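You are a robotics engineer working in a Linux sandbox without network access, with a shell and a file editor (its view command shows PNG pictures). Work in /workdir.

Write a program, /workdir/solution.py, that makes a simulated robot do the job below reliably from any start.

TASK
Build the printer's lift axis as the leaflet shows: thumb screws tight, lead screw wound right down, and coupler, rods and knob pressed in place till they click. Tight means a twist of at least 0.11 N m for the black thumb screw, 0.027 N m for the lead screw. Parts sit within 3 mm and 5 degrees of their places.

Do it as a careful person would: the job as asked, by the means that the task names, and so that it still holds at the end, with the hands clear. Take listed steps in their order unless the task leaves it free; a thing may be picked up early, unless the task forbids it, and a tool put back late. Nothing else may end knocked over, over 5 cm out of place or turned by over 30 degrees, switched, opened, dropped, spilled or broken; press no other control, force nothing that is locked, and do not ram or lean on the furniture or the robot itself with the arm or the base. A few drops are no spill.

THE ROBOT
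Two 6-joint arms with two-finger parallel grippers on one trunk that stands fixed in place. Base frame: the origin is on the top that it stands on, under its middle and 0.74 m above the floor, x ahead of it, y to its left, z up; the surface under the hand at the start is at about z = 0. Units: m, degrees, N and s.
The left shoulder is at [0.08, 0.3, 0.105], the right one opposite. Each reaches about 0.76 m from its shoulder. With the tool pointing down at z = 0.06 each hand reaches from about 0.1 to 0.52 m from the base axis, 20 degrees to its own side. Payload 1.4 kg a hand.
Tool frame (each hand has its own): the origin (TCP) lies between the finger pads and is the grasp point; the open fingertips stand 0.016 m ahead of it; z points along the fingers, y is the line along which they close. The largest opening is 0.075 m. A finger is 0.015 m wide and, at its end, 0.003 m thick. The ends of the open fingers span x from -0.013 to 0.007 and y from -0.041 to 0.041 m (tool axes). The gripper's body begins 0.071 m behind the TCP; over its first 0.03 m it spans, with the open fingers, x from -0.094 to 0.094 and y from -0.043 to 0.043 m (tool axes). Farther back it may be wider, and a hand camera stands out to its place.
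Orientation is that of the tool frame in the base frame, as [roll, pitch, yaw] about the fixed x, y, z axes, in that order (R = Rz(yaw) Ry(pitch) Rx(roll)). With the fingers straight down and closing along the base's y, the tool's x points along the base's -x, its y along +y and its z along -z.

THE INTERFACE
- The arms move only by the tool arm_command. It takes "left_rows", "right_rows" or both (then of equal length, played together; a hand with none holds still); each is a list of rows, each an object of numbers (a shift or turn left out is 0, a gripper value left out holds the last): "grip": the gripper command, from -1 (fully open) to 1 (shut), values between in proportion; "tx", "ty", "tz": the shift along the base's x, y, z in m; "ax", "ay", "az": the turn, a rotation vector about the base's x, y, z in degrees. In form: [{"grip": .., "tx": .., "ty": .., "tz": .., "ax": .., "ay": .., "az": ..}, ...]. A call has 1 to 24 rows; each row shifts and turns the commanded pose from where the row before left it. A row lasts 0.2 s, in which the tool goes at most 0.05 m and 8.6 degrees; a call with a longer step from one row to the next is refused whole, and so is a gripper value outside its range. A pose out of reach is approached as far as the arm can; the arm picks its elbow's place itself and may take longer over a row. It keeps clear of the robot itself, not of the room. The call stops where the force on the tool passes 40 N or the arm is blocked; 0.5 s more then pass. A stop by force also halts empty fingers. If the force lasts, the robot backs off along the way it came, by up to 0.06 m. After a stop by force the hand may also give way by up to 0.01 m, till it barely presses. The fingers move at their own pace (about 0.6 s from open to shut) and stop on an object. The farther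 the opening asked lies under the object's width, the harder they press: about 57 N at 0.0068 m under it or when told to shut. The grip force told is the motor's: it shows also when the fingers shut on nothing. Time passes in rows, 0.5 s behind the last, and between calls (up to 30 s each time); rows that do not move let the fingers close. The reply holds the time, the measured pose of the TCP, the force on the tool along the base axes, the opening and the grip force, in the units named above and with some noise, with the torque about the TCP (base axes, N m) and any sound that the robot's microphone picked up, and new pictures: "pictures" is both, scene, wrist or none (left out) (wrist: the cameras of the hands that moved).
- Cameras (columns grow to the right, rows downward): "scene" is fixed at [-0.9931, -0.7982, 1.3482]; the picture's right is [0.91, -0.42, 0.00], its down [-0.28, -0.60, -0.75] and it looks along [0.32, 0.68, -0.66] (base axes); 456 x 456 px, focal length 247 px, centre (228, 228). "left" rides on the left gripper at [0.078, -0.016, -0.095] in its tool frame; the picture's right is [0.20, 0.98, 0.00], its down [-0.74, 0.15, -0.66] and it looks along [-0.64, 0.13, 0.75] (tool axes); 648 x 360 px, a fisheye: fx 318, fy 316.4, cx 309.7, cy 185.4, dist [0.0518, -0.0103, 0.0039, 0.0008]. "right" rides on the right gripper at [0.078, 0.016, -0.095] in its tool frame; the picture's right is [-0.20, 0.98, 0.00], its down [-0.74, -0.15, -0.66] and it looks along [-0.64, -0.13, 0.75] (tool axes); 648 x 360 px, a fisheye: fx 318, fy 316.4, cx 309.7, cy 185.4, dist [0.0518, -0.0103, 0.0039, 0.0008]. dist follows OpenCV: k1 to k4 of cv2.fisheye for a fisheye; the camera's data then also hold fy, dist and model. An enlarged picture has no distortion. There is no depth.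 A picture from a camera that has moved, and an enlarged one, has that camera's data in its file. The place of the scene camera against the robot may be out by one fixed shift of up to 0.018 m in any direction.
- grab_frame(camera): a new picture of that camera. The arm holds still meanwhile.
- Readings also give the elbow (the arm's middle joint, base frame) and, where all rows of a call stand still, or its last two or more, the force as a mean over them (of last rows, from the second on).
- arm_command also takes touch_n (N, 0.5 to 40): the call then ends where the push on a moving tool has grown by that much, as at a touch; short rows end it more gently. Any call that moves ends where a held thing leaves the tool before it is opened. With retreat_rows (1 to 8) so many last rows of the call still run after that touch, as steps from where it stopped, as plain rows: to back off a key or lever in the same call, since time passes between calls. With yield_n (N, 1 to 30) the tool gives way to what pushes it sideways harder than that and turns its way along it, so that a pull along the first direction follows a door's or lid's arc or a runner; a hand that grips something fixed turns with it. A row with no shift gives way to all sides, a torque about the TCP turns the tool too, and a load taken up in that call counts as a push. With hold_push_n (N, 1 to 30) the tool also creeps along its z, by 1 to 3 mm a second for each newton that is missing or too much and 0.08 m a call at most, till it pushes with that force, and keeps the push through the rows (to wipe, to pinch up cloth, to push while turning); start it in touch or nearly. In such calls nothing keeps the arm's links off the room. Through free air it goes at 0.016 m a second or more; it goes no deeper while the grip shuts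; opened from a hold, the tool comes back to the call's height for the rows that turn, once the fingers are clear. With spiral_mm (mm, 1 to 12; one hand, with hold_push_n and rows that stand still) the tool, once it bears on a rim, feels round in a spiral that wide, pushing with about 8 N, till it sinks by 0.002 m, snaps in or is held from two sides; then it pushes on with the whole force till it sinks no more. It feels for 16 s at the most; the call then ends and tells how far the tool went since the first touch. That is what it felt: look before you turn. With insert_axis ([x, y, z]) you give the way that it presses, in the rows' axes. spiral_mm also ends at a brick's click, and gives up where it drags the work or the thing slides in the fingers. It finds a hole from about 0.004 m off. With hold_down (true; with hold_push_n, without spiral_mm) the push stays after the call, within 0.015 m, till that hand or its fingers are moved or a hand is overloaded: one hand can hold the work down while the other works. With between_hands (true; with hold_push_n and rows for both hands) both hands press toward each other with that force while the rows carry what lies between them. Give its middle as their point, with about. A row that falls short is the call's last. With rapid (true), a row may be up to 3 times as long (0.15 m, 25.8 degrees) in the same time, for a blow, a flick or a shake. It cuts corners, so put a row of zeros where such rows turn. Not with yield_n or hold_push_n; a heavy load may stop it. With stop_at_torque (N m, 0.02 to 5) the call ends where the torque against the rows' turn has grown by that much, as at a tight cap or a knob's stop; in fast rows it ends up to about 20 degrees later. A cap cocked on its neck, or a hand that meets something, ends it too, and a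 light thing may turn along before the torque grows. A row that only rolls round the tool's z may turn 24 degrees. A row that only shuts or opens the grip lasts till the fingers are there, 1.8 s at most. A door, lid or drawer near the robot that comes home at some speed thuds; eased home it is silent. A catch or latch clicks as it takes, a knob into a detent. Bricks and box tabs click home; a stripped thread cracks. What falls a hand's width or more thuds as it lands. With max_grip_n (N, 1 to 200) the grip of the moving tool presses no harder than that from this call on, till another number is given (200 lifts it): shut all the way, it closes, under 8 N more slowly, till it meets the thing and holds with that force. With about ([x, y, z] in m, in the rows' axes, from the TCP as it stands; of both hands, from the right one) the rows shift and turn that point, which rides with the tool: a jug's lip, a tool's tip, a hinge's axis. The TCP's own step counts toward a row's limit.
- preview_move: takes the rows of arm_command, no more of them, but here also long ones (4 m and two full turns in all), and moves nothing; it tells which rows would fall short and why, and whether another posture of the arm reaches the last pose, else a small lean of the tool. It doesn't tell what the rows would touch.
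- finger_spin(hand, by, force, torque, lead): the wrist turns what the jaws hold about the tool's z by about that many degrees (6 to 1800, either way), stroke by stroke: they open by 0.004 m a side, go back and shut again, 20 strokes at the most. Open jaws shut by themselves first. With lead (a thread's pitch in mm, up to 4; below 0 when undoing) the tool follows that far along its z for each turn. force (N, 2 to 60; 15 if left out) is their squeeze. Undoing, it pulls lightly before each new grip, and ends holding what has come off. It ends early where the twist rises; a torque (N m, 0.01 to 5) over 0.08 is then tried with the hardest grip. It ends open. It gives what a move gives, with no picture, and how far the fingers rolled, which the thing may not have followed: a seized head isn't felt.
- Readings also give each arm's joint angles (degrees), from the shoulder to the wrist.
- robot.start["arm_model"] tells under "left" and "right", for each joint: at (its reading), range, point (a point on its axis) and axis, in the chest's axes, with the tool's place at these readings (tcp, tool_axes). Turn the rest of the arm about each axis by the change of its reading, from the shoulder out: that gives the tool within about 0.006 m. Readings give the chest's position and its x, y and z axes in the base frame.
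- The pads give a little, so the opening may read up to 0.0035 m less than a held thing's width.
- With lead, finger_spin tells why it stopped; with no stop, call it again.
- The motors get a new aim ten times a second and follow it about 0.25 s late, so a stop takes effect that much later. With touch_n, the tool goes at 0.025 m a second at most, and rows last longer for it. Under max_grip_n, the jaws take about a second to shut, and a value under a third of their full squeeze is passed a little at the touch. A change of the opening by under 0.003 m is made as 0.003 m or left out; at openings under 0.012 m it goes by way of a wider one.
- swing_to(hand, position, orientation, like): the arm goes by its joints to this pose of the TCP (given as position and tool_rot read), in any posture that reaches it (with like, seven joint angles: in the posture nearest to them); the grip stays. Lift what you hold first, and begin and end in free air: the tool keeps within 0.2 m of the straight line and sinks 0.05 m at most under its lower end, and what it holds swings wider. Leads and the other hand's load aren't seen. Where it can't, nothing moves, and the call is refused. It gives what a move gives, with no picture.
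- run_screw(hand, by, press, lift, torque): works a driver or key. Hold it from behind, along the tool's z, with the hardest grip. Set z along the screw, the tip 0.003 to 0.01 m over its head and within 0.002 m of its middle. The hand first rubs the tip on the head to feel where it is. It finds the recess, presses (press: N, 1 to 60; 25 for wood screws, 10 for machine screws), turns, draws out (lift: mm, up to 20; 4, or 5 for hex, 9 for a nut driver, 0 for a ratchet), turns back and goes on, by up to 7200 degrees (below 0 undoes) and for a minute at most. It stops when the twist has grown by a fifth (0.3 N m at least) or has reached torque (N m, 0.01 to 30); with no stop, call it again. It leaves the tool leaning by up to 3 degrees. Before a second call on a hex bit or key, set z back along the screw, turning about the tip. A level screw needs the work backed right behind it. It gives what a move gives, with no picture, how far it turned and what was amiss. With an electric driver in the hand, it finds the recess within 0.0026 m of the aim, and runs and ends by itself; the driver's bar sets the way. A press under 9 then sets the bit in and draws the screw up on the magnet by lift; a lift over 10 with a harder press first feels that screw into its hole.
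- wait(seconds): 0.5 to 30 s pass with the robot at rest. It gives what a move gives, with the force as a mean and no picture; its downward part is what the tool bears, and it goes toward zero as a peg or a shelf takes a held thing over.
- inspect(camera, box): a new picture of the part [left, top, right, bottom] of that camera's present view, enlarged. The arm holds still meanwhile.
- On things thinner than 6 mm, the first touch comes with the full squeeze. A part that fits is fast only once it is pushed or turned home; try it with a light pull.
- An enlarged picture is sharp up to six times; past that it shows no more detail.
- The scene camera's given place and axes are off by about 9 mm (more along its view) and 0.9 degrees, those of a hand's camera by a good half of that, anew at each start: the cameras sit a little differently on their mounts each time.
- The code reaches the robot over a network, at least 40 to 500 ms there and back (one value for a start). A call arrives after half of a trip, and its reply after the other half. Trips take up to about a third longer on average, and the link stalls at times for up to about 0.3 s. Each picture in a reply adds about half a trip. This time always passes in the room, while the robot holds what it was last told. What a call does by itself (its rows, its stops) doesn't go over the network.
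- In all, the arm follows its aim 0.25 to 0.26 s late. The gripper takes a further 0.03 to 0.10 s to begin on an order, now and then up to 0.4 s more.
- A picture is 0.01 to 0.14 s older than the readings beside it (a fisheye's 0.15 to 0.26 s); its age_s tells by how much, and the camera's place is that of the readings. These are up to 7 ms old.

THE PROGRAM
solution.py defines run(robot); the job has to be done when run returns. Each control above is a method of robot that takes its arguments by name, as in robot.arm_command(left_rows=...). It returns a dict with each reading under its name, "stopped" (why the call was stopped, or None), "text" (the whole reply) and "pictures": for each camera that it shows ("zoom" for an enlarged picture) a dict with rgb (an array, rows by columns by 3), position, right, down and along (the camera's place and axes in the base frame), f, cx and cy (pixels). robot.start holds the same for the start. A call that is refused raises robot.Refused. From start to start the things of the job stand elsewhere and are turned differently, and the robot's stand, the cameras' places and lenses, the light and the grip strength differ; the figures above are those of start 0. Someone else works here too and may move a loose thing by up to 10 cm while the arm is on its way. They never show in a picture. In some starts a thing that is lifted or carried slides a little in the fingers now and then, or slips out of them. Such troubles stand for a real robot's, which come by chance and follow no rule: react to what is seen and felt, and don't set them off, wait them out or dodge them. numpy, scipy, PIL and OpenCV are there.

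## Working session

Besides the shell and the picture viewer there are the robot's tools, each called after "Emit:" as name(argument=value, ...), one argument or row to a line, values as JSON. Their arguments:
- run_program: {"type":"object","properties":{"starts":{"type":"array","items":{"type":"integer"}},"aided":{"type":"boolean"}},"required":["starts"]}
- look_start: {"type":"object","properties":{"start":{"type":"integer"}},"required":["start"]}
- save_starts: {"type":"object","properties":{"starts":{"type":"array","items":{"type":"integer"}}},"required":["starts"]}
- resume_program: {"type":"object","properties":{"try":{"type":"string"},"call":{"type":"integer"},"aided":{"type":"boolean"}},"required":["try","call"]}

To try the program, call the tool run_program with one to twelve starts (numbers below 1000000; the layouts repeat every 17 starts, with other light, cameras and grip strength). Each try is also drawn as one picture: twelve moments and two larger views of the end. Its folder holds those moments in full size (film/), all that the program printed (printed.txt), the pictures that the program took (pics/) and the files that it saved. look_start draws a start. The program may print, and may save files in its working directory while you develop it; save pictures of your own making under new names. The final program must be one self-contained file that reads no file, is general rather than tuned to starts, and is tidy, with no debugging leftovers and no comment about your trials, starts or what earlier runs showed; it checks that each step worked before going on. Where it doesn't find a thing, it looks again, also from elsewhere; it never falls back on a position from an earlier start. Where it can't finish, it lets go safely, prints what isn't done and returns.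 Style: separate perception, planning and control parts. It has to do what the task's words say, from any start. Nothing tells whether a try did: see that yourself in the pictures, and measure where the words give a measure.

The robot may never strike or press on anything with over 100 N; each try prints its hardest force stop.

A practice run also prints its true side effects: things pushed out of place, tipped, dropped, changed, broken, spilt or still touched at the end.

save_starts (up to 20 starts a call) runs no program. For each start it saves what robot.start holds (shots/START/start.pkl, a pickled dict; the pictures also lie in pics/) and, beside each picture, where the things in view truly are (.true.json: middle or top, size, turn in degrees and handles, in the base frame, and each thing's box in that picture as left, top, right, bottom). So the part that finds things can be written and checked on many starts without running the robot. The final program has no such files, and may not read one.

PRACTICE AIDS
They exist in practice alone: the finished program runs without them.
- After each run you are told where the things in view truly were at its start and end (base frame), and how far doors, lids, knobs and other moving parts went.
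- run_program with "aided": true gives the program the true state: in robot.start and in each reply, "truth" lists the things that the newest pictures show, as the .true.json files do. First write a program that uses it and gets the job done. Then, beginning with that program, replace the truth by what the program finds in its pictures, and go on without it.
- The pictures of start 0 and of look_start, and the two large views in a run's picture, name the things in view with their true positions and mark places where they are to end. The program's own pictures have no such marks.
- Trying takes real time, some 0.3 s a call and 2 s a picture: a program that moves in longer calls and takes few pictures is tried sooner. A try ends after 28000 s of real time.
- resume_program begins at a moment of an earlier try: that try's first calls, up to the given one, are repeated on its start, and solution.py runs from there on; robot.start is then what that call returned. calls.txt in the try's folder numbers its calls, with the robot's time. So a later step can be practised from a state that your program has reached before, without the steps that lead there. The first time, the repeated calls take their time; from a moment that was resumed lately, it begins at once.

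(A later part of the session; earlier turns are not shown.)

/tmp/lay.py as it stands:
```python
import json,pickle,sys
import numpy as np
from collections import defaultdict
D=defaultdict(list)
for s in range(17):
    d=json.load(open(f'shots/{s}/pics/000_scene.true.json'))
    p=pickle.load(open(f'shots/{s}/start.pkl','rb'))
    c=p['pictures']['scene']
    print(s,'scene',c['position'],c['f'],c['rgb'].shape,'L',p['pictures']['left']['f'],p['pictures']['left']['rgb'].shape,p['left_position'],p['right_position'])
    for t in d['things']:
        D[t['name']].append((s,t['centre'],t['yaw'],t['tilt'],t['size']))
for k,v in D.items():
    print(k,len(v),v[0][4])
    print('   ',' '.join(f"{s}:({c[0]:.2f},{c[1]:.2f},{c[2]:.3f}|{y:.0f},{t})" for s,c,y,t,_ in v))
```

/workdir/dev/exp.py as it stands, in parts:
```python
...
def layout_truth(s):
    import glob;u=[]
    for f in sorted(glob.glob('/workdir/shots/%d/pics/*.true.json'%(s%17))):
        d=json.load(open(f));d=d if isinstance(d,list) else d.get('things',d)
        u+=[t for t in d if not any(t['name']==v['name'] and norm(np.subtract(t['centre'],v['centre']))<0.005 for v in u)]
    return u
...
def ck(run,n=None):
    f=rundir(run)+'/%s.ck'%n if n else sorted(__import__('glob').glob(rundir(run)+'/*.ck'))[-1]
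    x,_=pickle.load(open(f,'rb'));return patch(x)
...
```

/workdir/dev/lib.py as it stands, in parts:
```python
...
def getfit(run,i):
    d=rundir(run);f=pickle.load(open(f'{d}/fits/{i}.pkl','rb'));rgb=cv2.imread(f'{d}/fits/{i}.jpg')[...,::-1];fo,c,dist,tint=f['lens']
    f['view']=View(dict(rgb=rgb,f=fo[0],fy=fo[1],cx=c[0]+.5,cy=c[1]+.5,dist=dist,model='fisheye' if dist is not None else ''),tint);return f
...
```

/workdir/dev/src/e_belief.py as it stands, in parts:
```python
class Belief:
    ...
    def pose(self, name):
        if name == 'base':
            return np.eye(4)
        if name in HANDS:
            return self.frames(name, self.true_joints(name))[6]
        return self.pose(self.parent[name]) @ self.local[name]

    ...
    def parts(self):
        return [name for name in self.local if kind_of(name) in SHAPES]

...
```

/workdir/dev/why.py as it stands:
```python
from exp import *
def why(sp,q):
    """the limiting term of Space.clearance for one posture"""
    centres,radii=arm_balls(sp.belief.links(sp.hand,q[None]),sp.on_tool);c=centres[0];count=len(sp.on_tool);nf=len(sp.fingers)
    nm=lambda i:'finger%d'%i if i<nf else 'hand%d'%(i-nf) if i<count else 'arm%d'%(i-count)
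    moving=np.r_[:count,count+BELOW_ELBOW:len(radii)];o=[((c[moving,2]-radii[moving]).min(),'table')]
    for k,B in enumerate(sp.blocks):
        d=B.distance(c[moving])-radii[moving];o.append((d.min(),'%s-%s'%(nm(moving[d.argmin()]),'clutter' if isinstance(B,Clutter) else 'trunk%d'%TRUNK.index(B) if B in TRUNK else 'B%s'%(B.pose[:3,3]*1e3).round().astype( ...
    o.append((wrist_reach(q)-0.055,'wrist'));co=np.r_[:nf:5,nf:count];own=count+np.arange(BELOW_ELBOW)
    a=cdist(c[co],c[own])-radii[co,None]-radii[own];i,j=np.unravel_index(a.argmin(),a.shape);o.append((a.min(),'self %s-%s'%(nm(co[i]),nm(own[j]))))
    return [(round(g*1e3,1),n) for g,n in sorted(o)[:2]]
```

```bash
cd /workdir; cat dev/src/f_eyes.py
```

```text
def picture_pose(picture):
    axes = np.array([picture['right'], picture['down'], picture['along']], float).T
    return frame(Rotation.from_matrix(axes).as_matrix(), picture['position'])


def table_tint(rgb):
    """The tones of the table's wood under a camera's colour cast."""
    tones = tones_of(cv2.blur(rgb, (5, 5)))[::4, ::4].reshape(-1, 3)
    wood = (tones[:, 0] > 0.05) & (tones[:, 0] < 0.45) & (tones[:, 1] < -0.25) & (tones[:, 1] > -0.8) & (tones[:, 2] > 3.8)
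    return np.median(tones[wood, :2], 0) if wood.sum() > 50 else np.array([0.22, -0.45])


# A finger's silhouette as its camera sees it: ends (x, y from the pad, z) in mm, side, samples.
FINGER_EDGES = [((4.9, 3.12, 15.1), (4.9, 7.54, -9.3), 1, 18), ((4.9, 7.54, -9.3), (4.9, 23.6, -47.7), 1, 26),
                ((4.9, 23.6, -47.7), (4.9, 23.4, -56.0), 1, 4), ((3.9, 0, 16.6), (-7.1, 0, 16.6), -1, 8),
                ((-7.1, 0, 16.6), (-36.4, 1.7, -14.4), -1, 22), ((-36.4, 1.7, -14.4), (-57.5, 3.0, -39.4), -1, 12)]


def finger_outline(opening, T):
    points, tangents, inside_first = [], [], []
    for side in (1, -1):
        for *ends, outward, count in FINGER_EDGES:
            a, b = ((np.array(end) * MM + [0, opening / 2, 0]) * [1, side, 1] for end in ends)
            p, t = along_line(a, b, norm(b - a) / count)
            across = np.cross(apply(T, p), t @ T[:3, :3].T) @ T[:3, :3]
            points.append(p)
            tangents.append(t)
            inside_first.append(across[:, 1] * side * outward > 0)
    first = np.concatenate(inside_first)
    return Outline(np.vstack(points), np.vstack(tangents), np.where(first, 'dark', ''),
                   np.where(first, '', 'dark'), np.zeros(len(first)), np.ones(len(first)))


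class Shot:
    """A wide picture with the readings of both arms at that time."""

    def __init__(self, hand, view, belief, link):
        self.hand, self.view = hand, view
        self.readings = {side: (belief.reading[side].copy(), belief.play[side].copy(), link.opening(side)) for side in HANDS}


def ring_strengths(view, face, radii):
    """How plain an edge runs round the middle of a flat face, at each of these radii."""
    around, across = np.radians(np.arange(0, 360, 6)), np.arange(-0.6, 0.61, 0.15) * MM
    radius = np.add.outer(radii, across).reshape(-1, 1)
    points = np.stack(np.broadcast_arrays(radius * np.cos(around), radius * np.sin(around), 0.0), -1)
    light = np.log(view.sample(view.project(apply(face, points))) + 12).reshape(len(radii), len(across), -1, 3)
    return np.percentile(np.linalg.norm(light[:, 4:] - light[:, :-4], axis=-1).max(1), 40, axis=1)


def ripple_strengths(view, pose, heights, bodies):
    """How plain the ripple of the lead screw's thread is at these heights along it; NaN where it is hidden."""
    around = np.radians(heading(inverse(pose)[:3, 3]) + np.arange(-50, 51, 10))[:, None]
    points = apply(pose, np.stack(np.broadcast_arrays(3.8 * MM * np.cos(around), 3.8 * MM * np.sin(around), heights), -1))
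    pixels, window = view.project(points), (int(round(RIPPLE / (heights[1] - heights[0]))), 1)
    wave = np.log(view.sample(pixels).mean(-1) + 10) * np.exp(2j * np.pi * heights / RIPPLE)
    strength = np.hypot(*(cv2.blur(cv2.blur(part, window), window) for part in (wave.real.copy(), wave.imag.copy())))
    seen = trace(bodies, unit(points.reshape(-1, 3)))[0].reshape(wave.shape) > np.linalg.norm(points, axis=-1) - 0.002
    seen = cv2.erode((seen & view.holds(pixels)).astype(np.uint8), np.ones((3, 2 * window[0])))
    return np.where(seen.sum(0) > 2, (strength * seen).sum(0) / np.maximum(seen.sum(0), 1), np.nan)


LEAST_SAMPLES = 18


class Eyes:
    """Takes pictures with the hands' cameras and measures things in them."""

    def __init__(self, link, belief):
        self.link, self.belief = link, belief
        self.tint, self.lens = {}, {}
        for hand in HANDS:
            picture = link.robot.start['pictures'][hand]
            self.tint[hand] = table_tint(picture['rgb'])
            self.lens[hand] = View(picture, self.tint[hand])
            mount = inverse(link.read_pose(hand)) @ picture_pose(picture)
            belief.put(camera_of(hand), hand, mount, spread(4, 0.45))
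            belief.constrain('base', hand, link.read_pose(hand), np.linalg.inv(spread(9, 90)))

    def wide(self, hand):
        return View(self.link.picture(hand), self.tint[hand])

    def shot(self, hand):
        return Shot(hand, self.wide(hand), self.belief, self.link)

    def close(self, hand, points):
        """An enlarged picture that holds these points of the camera's frame, or None."""
        lens = self.lens[hand]
        pixels = lens.project(points)
        low, high = pixels.min(0) - 4, pixels.max(0) + 4
        grow = np.maximum(0, np.maximum(54, 0.7 * (high - low).max()) - (high - low)) / 2
        low, high = np.maximum(low - grow, 0), np.minimum(high + grow, [lens.width, lens.height])
        if (high - low).min() < 20 or (points[:, 2] < 0.02).all():
            return None
        return View(self.link.picture(hand, [int(v) for v in (*low, *high)]), self.tint[hand])

    def surroundings(self, hand, name):
        """The other parts near a part, and the fingers, in a camera's frame."""
        to_camera = inverse(self.belief.pose(camera_of(hand)))
        centre = apply(to_camera @ self.belief.pose(name), middle_of(name))
        reach = norm(np.subtract(*bounds(shape_of(name)))) / 2
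        others = []
        for other in self.belief.parts():
            if other != name:
                T = to_camera @ self.belief.pose(other)
                at = apply(T, middle_of(other))
                apart = norm(at - unit(centre) * np.clip(at @ unit(centre), 0, norm(centre) + 0.1))
                if apart < reach + norm(np.subtract(*bounds(shape_of(other)))) / 2:
                    others.append((shape_of(other), T))
        return others, [(finger_bodies(self.link.opening(h)), to_camera @ self.belief.pose(h)) for h in HANDS]

    def outliner(self, hand, name):
        solids, around = shape_of(name), self.surroundings(hand, name)
        spacing = np.clip(norm(np.subtract(*bounds(solids))) / 45, 0.001, 0.0035)
        return lambda T: visible_outline(solids, T, spacing, *around)

    def fit(self, hand, name, view, outline_at, least_support):
        guess, J, prior = self.belief.relative(camera_of(hand), name)
        prior = 1.004 * prior + spread(0.08, 0.06)
        fit = fit_edges(view, outline_at, guess, prior, roughness_of(name))
        twist = to_twist(inverse(guess) @ fit.pose)
        surprise = float(np.sqrt(twist @ np.linalg.solve(prior, twist)))
        good = fit.support >= least_support and surprise < 7 if fit.samples >= LEAST_SAMPLES else None
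        TRACE('fit', hand=hand, name=name, view=view, outline_at=outline_at, guess=guess, prior=prior, fit=fit, surprise=surprise, good=good)
        if good:
            cap = np.linalg.solve(np.eye(6) + fit.information @ (0.004 * prior), fit.information)
            self.belief.absorb(J, prior, twist, cap)
        return good

    def framed(self, hand, name, points=None):
        """An enlarged picture of the place where a part, or these points of it, should be."""
        T, _, covariance = self.belief.relative(camera_of(hand), name)
        margin = min(0.04, 0.004 + 2 * np.sqrt(np.trace(covariance[:3, :3]) / 2))
        points = corners_of(shape_of(name)) if points is None else points
        return self.close(hand, (apply(T, points)[:, None] + margin * np.vstack([np.eye(3), -np.eye(3)])).reshape(-1, 3))

    def measure(self, hand, name, view=None, least_support=0.45):
        """Looks at a part where it should be; tells whether it is there, or None if that place is hidden."""
        outline_at, T = self.outliner(hand, name), self.belief.relative(camera_of(hand), name)[0]
        outline = outline_at(T)
        in_view = edge_motion(view or self.lens[hand], outline, T)[3]
        if in_view.sum() < LEAST_SAMPLES:
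            return None
        view = view or self.framed(hand, name, outline.points[in_view])
        return view and self.fit(hand, name, view, outline_at, least_support)

    def track(self, hands, name, doubts):
        """Measures a part that may have moved by one of these growing amounts."""
        self.belief.loosen(name, doubts[0])
        results = [self.measure(hand, name) for hand in hands]
        if True in results or False not in results:
            return True in results or None
        return any(self.hunt(hands, name, doubt) for doubt in doubts[1:])

    def hunt(self, hands, name, doubt):
        """Fits a part from many poses within a doubt, in all the cameras, and keeps the best."""
        before = self.belief.snapshot()
        self.belief.loosen(name, doubt)
        views = [(hand, self.framed(hand, name), self.outliner(hand, name)) for hand in hands]
        views = [view for view in views if view[1]]
        self.belief.go_back(before)
        sizes, axes = np.linalg.eigh(doubt)
        draws = np.random.default_rng(0).standard_normal((30, 6)) * np.linspace(0, 1.3, 30)[:, None] ** 0.5
        trials = []
        for draw, (hand, view, outline_at) in zip(draws, itertools.cycle(views)):
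            pose = self.belief.relative(camera_of(hand), name)[0]
            fit = self.trial(hand, name, view, outline_at, from_twist(axes @ (np.sqrt(np.abs(sizes)) * draw)), doubt / 4)
            trials.append((fit.merit(), inverse(pose) @ fit.pose, hand))
        for merit, change, first in sorted(trials, key=lambda trial: -trial[0])[:3]:
            TRACE('hunt', name=name, merit=merit, change=(to_twist(change) * [1e3, 1e3, 1e3, 57.3, 57.3, 57.3]).round(1))
            before = self.belief.snapshot()
            self.belief.reframe(name, change)
            self.belief.loosen(name, doubt / 4)
            results = [self.measure(hand, name, view, 0.5) for hand, view, _ in sorted(views, key=lambda view: view[0] != first)]
            if merit > 0.5 and True in results and (False not in results or merit > 0.65):
                return True
            self.belief.go_back(before)
        return False

    def trial(self, hand, name, view, outline_at, change, doubt):
        """Fits a part as if it stood changed from where the belief has it, and leaves the belief as it is."""
        pose, _, covariance = self.belief.relative(camera_of(hand), name)
        return fit_edges(view, outline_at, pose @ change, carried(inverse(change), covariance) + doubt, roughness_of(name))

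    def identify(self, hand, name, rests, least_support):
        """Finds in which of some ways a part rests, where the belief holds only the spot under its heart."""
        spot, reach = self.belief.relative(camera_of(hand), name)[0], reach_of(name) + 0.008
        tallest = max(apply(rest, corners_of(shape_of(name)))[:, 2].max() for rest in rests)
        view = self.close(hand, apply(spot, np.array(list(itertools.product((-1, 1), (-1, 1), (0, 1)))) * [reach, reach, tallest]))
        if view is None:
            return False
        outline_at, trials = self.outliner(hand, name), []
        for rest in rests:
            yaws = yaws_of(name, rest, 30)
            doubt = carried(inverse(rest), spread(0.1, [0.1, 0.1, 13 if len(yaws) > 1 else 0.1]))
            doubt += spread(0.1, [0.1, 2 * is_lying(rest) + 0.1, 0.1], heart_of(name))
            for yaw in yaws:
                fit = self.trial(hand, name, view, outline_at, turn(Z, yaw) @ rest, doubt)
                turned = yaw_of(inverse(spot) @ fit.pose @ inverse(rest)) if len(yaws) > 1 else 0.0
                trials.append((fit.merit() - 0.06 * (lean_of(rest) > 150), turn(Z, turned) @ rest, doubt / 3))
        trials.sort(key=lambda trial: -trial[0])
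        if 0.2 < trials[0][0] < 0.65 and len(rests) > 1:
            trials += self.leaning_trials(hand, name, view, outline_at, [change for _, change, _ in trials[:5]])
        TRACE('identify', name=name, merits=sorted([(round(t[0], 2), round(lean_of(t[1])), round(yaw_of(t[1]))) for t in trials])[::-1][:4])
        _, change, doubt = max(trials, key=lambda trial: trial[0])
        self.belief.reframe(name, change)
        self.belief.loosen(name, doubt)
        return self.measure(hand, name, view=view, least_support=least_support)

    def leaning_trials(self, hand, name, view, outline_at, changes):
        """Fits of a part that may be propped up on something, near these ways of resting."""
        spot, heart, trials = self.belief.relative(camera_of(hand), name)[0], shift(*heart_of(name)), []
        for change, tip in itertools.product(changes, ((X, 14), (X, -14), (Y, 14), (Y, -14))):
            guess = shift(z=0.004) @ change @ heart @ frame(change[:3, :3].T @ turn(*tip)[:3, :3] @ change[:3, :3]) @ inverse(heart)
            fit = self.trial(hand, name, view, outline_at, guess, spread(3, 8, heart_of(name)))
            if fit.merit() > 0.62:
                trials.append((fit.merit() - 0.12, inverse(spot) @ fit.pose, spread(2, 3, heart_of(name))))
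        return trials

    def orient_stand(self, hand, view, holes):
        """Turns the stand in the belief so that its wide holes lie at the end where the rods are."""
        stand, fingers = self.belief.relative(camera_of(hand), 'stand')[0], self.surroundings(hand, 'stand')[1]
        outline_at = lambda T: visible_outline(shape_of('rod'), T, 0.003, [(shape_of('stand'), stand)], fingers)
        ways = [np.eye(4), turn(Z, 180)]
        fits = [[fit_edges(view, outline_at, stand @ way @ hole, LOOSE_IN_HOLE) for hole in holes] for way in ways]
        TRACE('orient', merits=[[(round(fit.support, 2), fit.samples) for fit in these] for these in fits])
        self.belief.reframe('stand', ways[int(np.argmax([sum((fit.support - 0.35) * fit.samples for fit in these) for these in fits]))])

    def read_bore(self, hand, name):
        """Looks into an end of the coupler: whether its wide bore is at the upper end of its frame; None if unclear."""
        pose, length = self.belief.relative(camera_of(hand), name)[0], top_of(name)[2]
        eye = inverse(pose)[:3, 3]
        face = pose @ shift(z=length * (eye[2] > 0))
        view = abs(unit(inverse(face)[:3, 3])[2]) > 0.3 and self.framed(hand, name)
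        if not view:
            return None
        narrow, wide = ring_strengths(view, face, np.array([3.5, 5.0]) * MM)
        TRACE('bore', narrow=narrow, wide=wide, angle=angle_between(inverse(face)[:3, 3], Z))
        if max(narrow, wide) < 0.17 or 0.45 < wide / narrow < 0.8:
            return None
        return bool((wide > 0.6 * narrow) == (eye[2] > 0))

    def read_thread(self, hand, name, heights):
        """The strength of the thread's ripple at heights along the lead screw, or None."""
        view, (others, fingers) = self.framed(hand, name, np.outer(heights[::50], Z)), self.surroundings(hand, name)
        return view and ripple_strengths(view, self.belief.relative(camera_of(hand), name)[0], heights, others + fingers)

    def thread_rise(self, hand, name):
        """How much higher the lead screw's thread ends than the belief has it; None if that can't be seen."""
        rises = np.arange(-0.016, 0.04, 0.0001)
        strength = self.read_thread(hand, name, THREAD_END + rises)
        if strength is None or np.isfinite(strength).sum() < 200:
            return None
        level = 0.4 * np.nanpercentile(strength, 88)
        end = int(np.cumsum(np.nan_to_num(np.clip(strength / level - 1, -1, 1))).argmax())
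        below, above = strength[max(0, end - 60):end - 10], strength[end + 15:end + 65]
        TRACE('thread', rise=rises[end] * 1e3, level=level, below=below.mean(), above=above.mean())
        return rises[end] if len(below) == len(above) == 50 and below.mean() > 3 * above.mean() else None

    def thread_is_low(self, hand, name):
        """Whether the lead screw's thread lies at the lower end of its frame; None if unclear."""
        strength = self.read_thread(hand, name, np.arange(0, top_of(name)[2], 0.0001))
        low, high = (np.nan, np.nan) if strength is None else (strength[50:350].mean(), strength[-350:-50].mean())
        return bool(low > high) if max(low, high) > 2.5 * min(low, high) else None

    def teal_patches(self, hand, view):
        """Rays to the teal patches of a wide picture that are as large as the foot, largest first."""
        teal = likeness('teal', view.tones(cv2.blur(view.smooth, (3, 3)))) > 0.5
        _, _, stats, centres = cv2.connectedComponentsWithStats(teal.astype(np.uint8))
        camera, rays = self.belief.pose(camera_of(hand)), view.rays(centres[1:])
        falling = -rays @ camera[2, :3]
        distances = (camera[2, 3] - 0.02) / np.maximum(falling, 1e-3)
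        areas = stats[1:, 4] * (distances / view.focal[0]) ** 2 * (falling > 0.5)
        return [rays[i] * distances[i] for i in np.argsort(-areas)[:2] if 0.003 < areas[i] < 0.02]

    def spot_foot(self, hand, view):
        """Finds the foot in a wide picture while the arm's errors are not yet known."""
        camera = camera_of(hand)
        for patch in self.teal_patches(hand, view):
            before, new = self.belief.snapshot(), 'foot' not in self.belief.local
            if new:
                self.belief.put('foot', 'base', shift(*apply(self.belief.pose(camera), patch)[:2]), spread([80, 80, 0.1], 0.05))
            T = self.belief.relative(camera, 'foot')[0]
            sight, miss = unit(patch @ T[:3, :3]), unit(patch) * norm(apply(T, 0.02 * Z)) - apply(T, 0.02 * Z)
            if norm(miss) < 0.09:
                across = np.zeros((6, 6))
                across[:3, :3] = (np.eye(3) - np.outer(sight, sight)) / 0.005 ** 2
                self.belief.constrain(camera, 'foot', moved(T, miss), across)
                if self.identify(hand, 'foot', [np.eye(4)], 0.62) if new else self.measure(hand, 'foot', least_support=0.62):
                    return True
            self.belief.go_back(before)
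        return False

    def measure_fingers(self, hand):
        opening = self.link.opening(hand)
        T = inverse(self.belief.local[camera_of(hand)])
        view = self.close(hand, apply(T, finger_outline(opening, T).points * [1, 1.15, 1] + [0, 0, 0.006]))
        return self.fit(hand, hand, view, lambda T: finger_outline(opening, T), 0.5)
```

```bash
cd /workdir/dev; cat > /tmp/t1.py <<'E'
from exp import *
for s in range(17):
    u=layout_truth(s)
    g=lambda n:[t for t in u if t['name']==n]
    print(s,'foot',[(t['centre'][:2],t['yaw']) for t in g('axis foot')],'screws',[(t['centre'],t['yaw'],t['tilt']) for t in g('black thumb screw')],'lead',[(t['centre'],t['tilt']) for t in g('lead screw')], 'leaf',[(t['centre'],t['yaw'],t['size']) for t in g('leaflet')][:2])
E
python3 /tmp/t1.py 2>&1 || (cp /tmp/t1.py t1.py; python3 t1.py)
```

```text
Traceback (most recent call last):
  File "/tmp/t1.py", line 1, in <module>
    from exp import *
ModuleNotFoundError: No module named 'exp'
0 foot [([0.156, 0.019], -165.0)] screws [([0.379, -0.193, 0.009], -34.0, 90), ([0.36, -0.27, 0.009], -49.0, 90)] lead [([0.312, -0.17, 0.073], 0)] leaf [([0.489, 0.155, 0.133], -96.0, [0.42, 0.193, 0.265])]
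1 foot [([0.179, 0.1], -87.0)] screws [([0.362, -0.162, 0.026], 90.0, 0), ([0.408, -0.217, 0.006], -22.0, 74)] lead [([0.362, -0.12, 0.073], 0)] leaf []
2 foot [([0.227, -0.158], -140.0)] screws [([0.412, -0.312, 0.026], 90.0, 0), ([0.418, -0.405, 0.009], -134.0, 90)] lead [([0.412, -0.273, 0.073], 3)] leaf []
3 foot [([0.283, -0.061], -80.0)] screws [([0.412, -0.262, 0.026], 90.0, 0), ([0.406, -0.354, 0.009], -76.0, 90)] lead [([0.412, -0.22, 0.073], 0)] leaf []
4 foot [([0.255, 0.019], -4.0)] screws [([0.325, -0.248, 0.006], 180.0, 74), ([0.444, -0.27, 0.009], -124.0, 90)] lead [([0.362, -0.17, 0.073], 0)] leaf []
5 foot [([0.305, -0.155], -96.0)] screws [([0.461, -0.387, 0.009], -100.0, 90), ([0.413, -0.494, 0.009], 122.0, 90)] lead [([0.412, -0.32, 0.073], 0)] leaf []
6 foot [([0.184, -0.09], -54.0)] screws [([0.517, -0.298, 0.009], 153.0, 90), ([0.424, -0.344, 0.009], 10.0, 90)] lead [([0.412, -0.22, 0.073], 0)] leaf []
7 foot [([0.175, -0.089], -66.0)] screws [([0.383, -0.291, 0.009], -85.0, 90), ([0.489, -0.371, 0.009], 136.0, 90)] lead [([0.412, -0.273, 0.073], 3)] leaf []
8 foot [([0.288, -0.011], -166.0)] screws [([0.486, -0.252, 0.009], -49.0, 90), ([0.494, -0.276, 0.009], -42.0, 90)] lead [([0.412, -0.12, 0.073], 0)] leaf []
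9 foot [([0.357, -0.237], 177.0)] screws [([0.358, -0.442, 0.009], -110.0, 90)] lead [([0.412, -0.42, 0.073], 0)] leaf []
10 foot [([0.245, -0.085], -101.0)] screws [([0.418, -0.24, 0.009], -160.0, 90), ([0.38, -0.375, 0.009], -90.0, 90)] lead [([0.362, -0.22, 0.073], 0)] leaf []
11 foot [([0.261, -0.092], 83.0)] screws [([0.362, -0.212, 0.026], 90.0, 0), ([0.362, -0.254, 0.026], 90.0, 0)] lead [([0.362, -0.17, 0.073], 0)] leaf [([0.554, 0.121, 0.133], -88.0, [0.42, 0.193, 0.265])]
12 foot [([0.292, -0.062], -71.0)] screws [([0.453, -0.262, 0.009], 38.0, 90), ([0.445, -0.309, 0.009], 90.0, 90)] lead [([0.412, -0.22, 0.073], 0)] leaf []
13 foot [([0.242, -0.028], 42.0)] screws [([0.293, -0.209, 0.009], -23.0, 90), ([0.481, -0.367, 0.009], -179.0, 90)] lead [([0.412, -0.22, 0.073], 0)] leaf []
14 foot [([0.308, -0.264], 26.0)] screws [([0.373, -0.157, 0.009], 63.0, 90), ([0.458, -0.191, 0.009], -91.0, 90)] lead [([0.412, -0.12, 0.073], 0)] leaf []
15 foot [([0.187, -0.082], -114.0)] screws [([0.333, -0.243, 0.009], 134.0, 90), ([0.383, -0.342, 0.009], 155.0, 90)] lead [([0.412, -0.22, 0.073], 0)] leaf []
16 foot [([0.219, 0.089], -162.0)] screws [([0.455, -0.169, 0.009], -60.0, 90), ([0.446, -0.259, 0.009], -146.0, 90)] lead [([0.412, -0.12, 0.073], 0)] leaf []
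```

View /workdir/runs/036_start6/film.png

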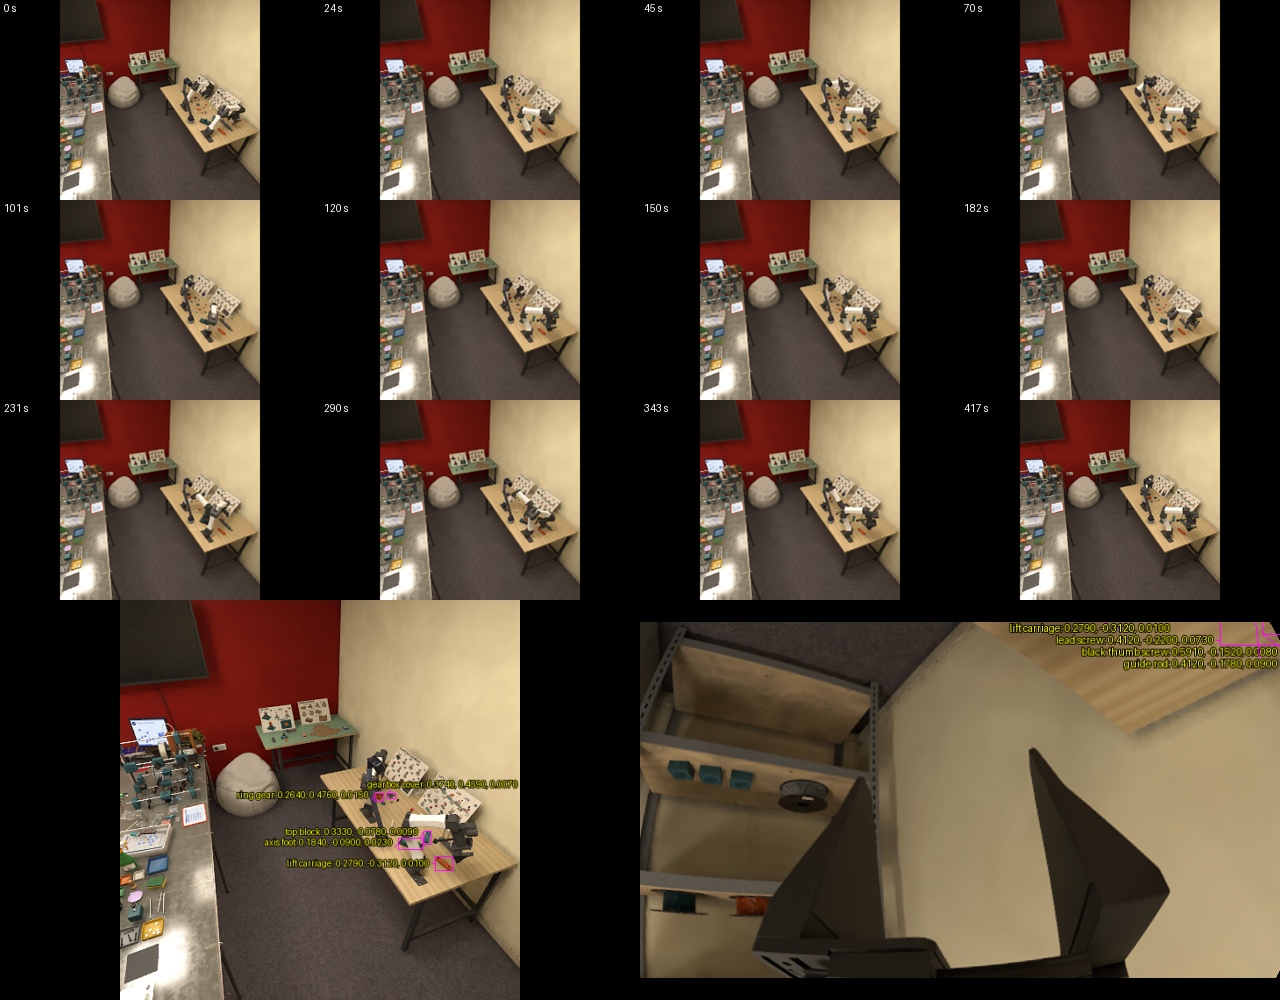

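```bash
cd /workdir/dev; grep -n "screw 2" ../runs/036_start6/log.txt | tail -14; ls ../runs/036_start6/pics | tail -30 | tr '\n' ' '; cat fv.py; cat lay.py; cat src/f_map.py
```

```text
122:[264 388] fit#72 right screw 2 sup 0.96 n 162 surprise 1.3  [ 0.1  1.6 -1.8 -0.   0.   0. ]
123:[264 388] MISHAP Missing the screw 2 is not where it was ['fit', 'fetch']
124:[268 391] fit#73 right screw 2 sup 0.97 n 161 surprise 0.7  [-0.2 -0.5  0.6  0.1  0.1 -0. ]
125:[268 391] MISHAP Missing the screw 2 is not where it was ['fit', 'fetch']
126:[272 395] fit#74 right screw 2 sup 0.96 n 162 surprise 0.4  [ 0.   0.4  0.5  0.2 -0.1  0. ]
127:[272 395] MISHAP Missing the screw 2 is not where it was ['fit', 'fetch']
128:[276 398] fit#75 right screw 2 sup 0.98 n 161 surprise 0.6  [-0.  -0.5 -0.7 -0.3  0.  -0. ]
129:[276 398] MISHAP Missing the screw 2 is not where it was ['fit', 'fetch']
130:[280 402] fit#76 right screw 2 sup 0.98 n 162 surprise 0.3  [-0.1 -0.3 -0.1  0.1  0.  -0. ]
131:[280 402] MISHAP Missing the screw 2 is not where it was ['fit', 'fetch']
132:[284 405] fit#77 right screw 2 sup 1.00 n 165 surprise 0.6  [-0.1  0.5  0.  -0.2 -0.1 -0. ]
133:[284 405] MISHAP Missing the screw 2 is not where it was ['fit', 'fetch']
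134:[288 410] fit#78 right screw 2 sup 0.99 n 162 surprise 0.9  [-0.3 -1.  -0.3  0.2  0.1 -0. ]
135:[288 410] MISHAP Missing the screw 2 is not where it was ['fit', 'fetch']
273_zoom.json 273_zoom.png 274_zoom.json 274_zoom.png 275_zoom.json 275_zoom.png 276_zoom.json 276_zoom.png 277_zoom.json 277_zoom.png 278_zoom.json 278_zoom.png 293_zoom.json 293_zoom.png 294_zoom.json 294_zoom.png 302_zoom.json 302_zoom.png 306_zoom.json 306_zoom.png 310_zoom.json 310_zoom.png 314_zoom.json 314_zoom.png 318_zoom.json 318_zoom.png 323_zoom.json 323_zoom.png 327_zoom.json 327_zoom.png from lib import *
# python3 fv.py RUN cols size idx...  (-n: no overlay)
a=sys.argv[1:];plain='-n' in a
if plain: a.remove('-n')
run,cols,size=a[0],int(a[1]),int(a[2]);ims=[]
for i in a[3:]:
    f=getfit(run,i);im=f['view'].rgb.copy();k=size/max(im.shape[:2]);im=cv2.resize(im,None,fx=k,fy=k,interpolation=cv2.INTER_AREA)
    if not plain:
      for key,c in(('px0',(255,0,255)),('px',(0,255,0))):
        for p in f[key]:
            if np.abs(p).max()<5000: cv2.circle(im,tuple(int(round(((x+.5)*k-.5)*8)) for x in p),6,c,-1,cv2.LINE_AA,3)
    im=np.ascontiguousarray(im[::-1,::-1]);cv2.putText(im,'%s %s %.2f'%(i,f['name'],f['sup']),(3,14),0,0.5,(255,255,0),1);ims.append(im)
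show(ims,cols,None,False)
from lib import *
COL={'axis foot':(128,128,0),'lift motor':(60,60,60),'stop sleeve':(200,200,200),'brass bushing':(0,200,230),'lift carriage':(0,100,255),'top block':(160,140,0),'black thumb screw':(0,0,0),'guide rod':(255,0,255),'lead screw':(180,0,180),'shaft coupler':(255,80,0),'jog knob':(0,0,220),'motor strap':(80,150,255),'leaflet':(150,150,150)}
def things(st):
    o=[]
    for f in sorted(_g.glob(f'/workdir/shots/{st}/pics/*.true.json')) if 0 else sorted(__import__('glob').glob(f'/workdir/shots/{st}/pics/*.true.json')):
        for t in json.load(open(f))['things']:
            if not any(t['name']==u['name'] and t['centre']==u['centre'] for u in o): o.append(t)
    return o
if __name__=='__main__':
  ims=[];names=set()
  for st in range(17):
    im=np.full((260,440,3),245,np.uint8);k=380
    P=lambda x,y:(int(220-y*k),int(245-x*k))
    for y in(0.3,-0.3):
        cv2.circle(im,P(0.06,y),18,(0,160,0),1);cv2.circle(im,P(0.06,y),int(0.3*k),(180,230,180),1)
    for t in things(st):
        names.add((t['name'],tuple(t['size'])))
        T=on_table(*t['centre'][:2],t['yaw']);a,b=t['size'][0]/2,t['size'][1]/2
        pts=np.array([P(*p[:2]) for p in apply(T,[[a,b,0],[-a,b,0],[-a,-b,0],[a,-b,0]])])
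        if t['name'] in COL and t['name']!='leaflet': cv2.fillPoly(im,[pts],COL[t['name']])
        else: cv2.polylines(im,[pts],True,COL.get(t['name'],(0,0,255)),1)
    cv2.putText(im,str(st),(3,14),0,0.5,(0,0,0),1);im[-1]=0;im[:,-1]=0
    ims.append(im)
  cv2.imwrite('/tmp/a.png',mont(ims,4));print(sorted(names))


def shades(view):
    """For each pixel of a wide picture, how much it looks like the table's wood and like each material."""
    tones = view.tones(view.smooth)
    red, blue, light = np.moveaxis(tones, -1, 0)
    woody = step(0.085 - np.abs(red), 0.02) * step(0.1 - np.abs(blue), 0.025) * step(0.13 - blue + red, 0.025)
    light = light - np.percentile(light[woody >= min(0.5, woody.max())], 65)
    found = {colour: likeness(colour, tones) for colour in ('teal', 'blue', 'gold')}
    warm, redder = likeness('red', tones), step(blue + 0.2, 0.08)
    plain = np.clip(1 - warm - sum(found.values()), 0, 1)
    dark, neutral = step(-0.75 - light, 0.15), step(blue - red - 0.12, 0.03)
    return {**found, 'red': warm * redder, 'orange': warm * (1 - redder), 'wood': woody * step(light + 0.95, 0.12),
            'dark': plain * dark, 'white': plain * neutral * step(light + 0.45, 0.1), 'grey': plain * np.maximum(neutral, dark)}


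class TableMap:
    """What several wide pictures agree on, over a grid on the table."""

    CELL = 0.0025

    def __init__(self, belief, shots, known):
        low, high = (-0.04, -0.62), (0.68, 0.62)
        self.low, self.views, self.levels = np.array(low), [], {}
        self.grid = np.stack(np.meshgrid(*(np.arange(a, b, self.CELL) for a, b in zip(low, high)), indexing='ij'), -1)
        for shot in shots:
            to_camera = inverse(belief.camera_then(shot.hand, *shot.readings[shot.hand][:2])[0])
            maps = shades(shot.view)
            seen = self.open_pixels(belief, shot, to_camera, known)
            self.views.append((shot.view, to_camera, np.stack([255 * seen * m for m in (1, *maps.values())], -1).astype(np.uint8)))
        self.colours = list(maps)

    @staticmethod
    def open_pixels(belief, shot, to_camera, known):
        """The pixels of a shot that neither the robot nor a known part covers."""
        view, seen = shot.view, np.ones(shot.view.rgb.shape[:2], np.uint8)

        def cover(points):
            if (points[:, 2] > 0.01).all():
                ways = (points[:, None] + np.linspace(0, 1, 4)[:, None, None, None] * (points - points[:, None])).reshape(-1, 3)
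                cv2.fillConvexPoly(seen, cv2.convexHull(np.rint(view.project(ways)).astype(np.int32)), 0)

        for hand in HANDS:
            frames = to_camera @ belief.camera_then(hand, *shot.readings[hand][:2])[1]
            for side, first in itertools.product((-1, 1), range(len(FINGER_SECTIONS) - 1)):
                cover(apply(frames[6], finger_corners(shot.readings[hand][2], side, FINGER_SECTIONS[first:first + 2])))
            centres, radii = arm_balls(frames, hand_balls(hand))
            first = len(hand_balls(hand)) * (hand == shot.hand)
            for centre, radius in zip(centres[first:], radii[first:]):
                cover(centre + 1.25 * radius * BALL_POINTS)
        for name in known:
            for solid in shape_of(name):
                rim = solid.outline[::max(1, len(solid.outline) // 9)]
                cover(apply(to_camera @ belief.pose(name), [(*p, z) for p in rim for z in (solid.z0, solid.z1)]))
        return cv2.erode(seen, np.ones((5, 5), np.uint8)).astype(np.float32)

    def votes(self, points):
        """For points in the room: in how many pictures each is seen, and in how many it has each colour."""
        total = 0.0
        for view, to_camera, layers in self.views:
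            local = apply(to_camera, points)
            pixels = np.rint(view.project(local)).astype(int)
            usable = view.holds(pixels, 1) & (local[..., 2] > 0.04)
            weight = usable * np.clip((0.75 - np.linalg.norm(local, axis=-1)) / 0.25, 0, 1)
            pixels *= usable[..., None]
            total = total + (weight / 255)[..., None].astype(np.float32) * layers[pixels[..., 1], pixels[..., 0]]
        return total[..., 0], dict(zip(self.colours, np.moveaxis(total[..., 1:], -1, 0)))

    def level(self, height):
        height = round(height / 0.004) * 0.004
        if height not in self.levels:
            self.levels[height] = self.votes(np.dstack([self.grid, np.full(self.grid.shape[:2], height)]))
        return self.levels[height]

    def candidates(self, name, rests, least_merit):
        """Merits and poses of the places where a part may rest in one of some ways, best first."""
        main, best = main_solid(name), np.zeros(self.grid.shape[:2], np.float32)
        broad = [solid for solid in shape_of(name) if np.ptp(solid.outline[:, 0]) > 0.8 * np.ptp(main.outline[:, 0])]
        poses, choice = [], np.zeros(best.shape, int)
        for rest in rests:
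            low, high = np.sort(apply(rest, np.outer([broad[0].z0, broad[-1].z1], Z))[:, 2])
            top = apply(rest, corners_of([main]))[:, 2].max() if symmetry_of(name) else 0.0 if is_lying(rest) else high
            height = max(top - 0.005, high - 0.005, (low + high) / 2)
            seen, votes = self.level(height)
            own = sum(votes[colour] for colour in LOOKS.get(kind_of(name), [main.colour])) / (seen + 0.3)
            bare = np.minimum(1, (votes['wood'] + 0.2) / (0.4 * seen + 0.2))
            for yaw in yaws_of(name, rest, 7.5 if main.z1 - main.z0 > 0.1 or symmetry_of(name) else 22.5):
                inside, ring = self.stencil(name, turn(Z, yaw) @ rest, height)
                merit = cv2.filter2D(own, -1, inside - 0.7 * ring) + 0.6 * (cv2.filter2D(bare, -1, ring) - 1)
                choice[merit > best], best = len(poses), np.maximum(best, merit)
                poses.append(turn(Z, yaw) @ rest)
        peaks = np.argwhere((best > least_merit) & (best == cv2.dilate(best, np.ones((11, 11)))))
        found = [(float(best[i, j]), shift(*self.grid[i, j]) @ poses[choice[i, j]]) for i, j in peaks]
        return sorted(found, key=lambda candidate: -candidate[0])

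    def stencil(self, name, pose, height):
        """Weights for the cells within a part's main body, and for a ring round the part."""
        cells = int((reach_of(name) + 0.01) / self.CELL)
        span = self.CELL * np.arange(-cells, cells + 1)
        points = np.array(list(itertools.product(span, span, [height])))
        blocks = blocks_of(name, pose)
        inside = np.min([block.distance(points) for block in blocks], 0) < -0.001
        gap = np.min([block.distance(np.c_[points[:, :2], np.full(len(points), block.pose[2, 3])]) for block in blocks], 0)
        return [(mask / mask.sum()).reshape(len(span), -1).astype(np.float32) for mask in (inside, (gap > 0.003) & (gap < 0.009))]

    def heights(self):
        """How high things may stand on each cell: till a picture shows wood through the room above it."""
        seen, votes = self.level(0.004)
        wood = votes['wood'] > 0.3 * seen
        on_table_ = cv2.erode((wood[np.abs(self.grid[:, 0, 0] - 0.22) < 0.12].mean(0) > 0.3).astype(np.uint8), np.ones((21, 1)))[:, 0] > 0
        standing = ((seen > 0.9) | (self.grid[..., 0] > 0.56)) & ~wood & on_table_
        standing = cv2.morphologyEx(standing.astype(np.uint8), cv2.MORPH_OPEN, np.ones((3, 3))) > 0
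        heights = 0.012 * standing
        for height in np.arange(0.012, 0.28, 0.01):
            count, colours = self.votes(np.c_[self.grid[standing], np.full(standing.sum(), height)])
            blind = (count < 0.5) & (self.grid[standing][:, 0] < 0.35)
            standing[standing] = (colours['wood'] < np.maximum(0.7, 0.2 * count)) & ~blind
            heights[standing] = height + 0.01
        return np.minimum(cv2.morphologyEx(heights, cv2.MORPH_CLOSE, np.ones((5, 5))), self.leaflet_slopes(heights > 0))

    def leaflet_slopes(self, covered):
        """The greatest height on each cell that the leaflets have, which lean back from their front edges."""
        seen, votes = self.level(0.004)
        limit = np.full(covered.shape, np.inf)
        paper = cv2.morphologyEx(covered.astype(np.uint8), cv2.MORPH_OPEN, np.ones((31, 31)))
        count, labels = cv2.connectedComponents(paper)
        for label in range(1, count):
            sheet = labels == label
            if votes['white'][sheet].sum() > 0.4 * seen[sheet].sum():
                sheet = covered & (cv2.dilate(sheet.astype(np.uint8), np.ones((9, 41))) > 0)
                front = cv2.erode(np.where(sheet, self.grid[..., 0], 9.0).min(0), np.ones((21, 1)))[:, 0]
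                limit[sheet] = np.maximum(0.02, 0.03 + 2.4 * (self.grid[..., 0] - front))[sheet]
        return limit


LOOKS = {'motor': ['grey'], 'stand': ['grey'], 'rod': ['grey'], 'lead screw': ['grey'], 'carriage': ['orange', 'red', 'gold'],
         'strap': ['orange', 'red']}
BALL_POINTS = unit([p for p in itertools.product((-1, 0, 1), repeat=3) if sum(map(abs, p)) in (1, 3)])
```

```bash
cd /workdir/dev; cat > t1.py <<'E'
from exp import *
from why import why
x=ck('036_start6','0257');b=x.belief
print(b.pose('screw 2').round(3), b.pose('stand').round(3))
C=x.planner.clutter[0]
H=C.heights;im=cv2.applyColorMap(np.clip(H*900,0,255).astype(np.uint8),cv2.COLORMAP_JET);im[H==0]=255
k=4;im=cv2.resize(im,None,fx=k,fy=k,interpolation=cv2.INTER_NEAREST)
P=lambda p:(int((p[1]-C.low[1])/C.cell*k),int((p[0]-C.low[0])/C.cell*k))
for n in b.parts(): cv2.circle(im,P(b.pose(n)[:3,3]),4,(0,0,0),-1)
cv2.circle(im,P((0.591,-0.152)),6,(255,0,255),2)
im=np.ascontiguousarray(im[::-1,::-1])
f=getfit('036_start6',72);z=cv2.resize(f['view'].rgb[::-1,::-1,::-1],(400,400))
import glob
print([p for p in sorted(glob.glob('/workdir/runs/036_start6/pics/*right.png'))][-6:])
w=cv2.imread(sorted(glob.glob('/workdir/runs/036_start6/pics/*right.png'))[-1])[::-1,::-1]
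out=np.full((im.shape[0]+400,max(im.shape[1],1050),3),200,np.uint8);out[:im.shape[0],:im.shape[1]]=im;out[-400:,:400]=z;out[-360:,400:400+648]=w
cv2.imwrite('/tmp/a.png',out)
E
python3 t1.py
```

```text
[[-0.    -0.892  0.452  0.588]
 [-0.     0.452  0.892 -0.163]
 [-1.    -0.    -0.     0.008]
 [ 0.     0.     0.     1.   ]] [[-0.    -1.     0.     0.416]
 [ 1.    -0.     0.    -0.217]
 [-0.     0.     1.     0.   ]
 [ 0.     0.     0.     1.   ]]
['/workdir/runs/036_start6/pics/024_right.png', '/workdir/runs/036_start6/pics/027_right.png', '/workdir/runs/036_start6/pics/032_right.png', '/workdir/runs/036_start6/pics/036_right.png', '/workdir/runs/036_start6/pics/124_right.png', '/workdir/runs/036_start6/pics/143_right.png']
```

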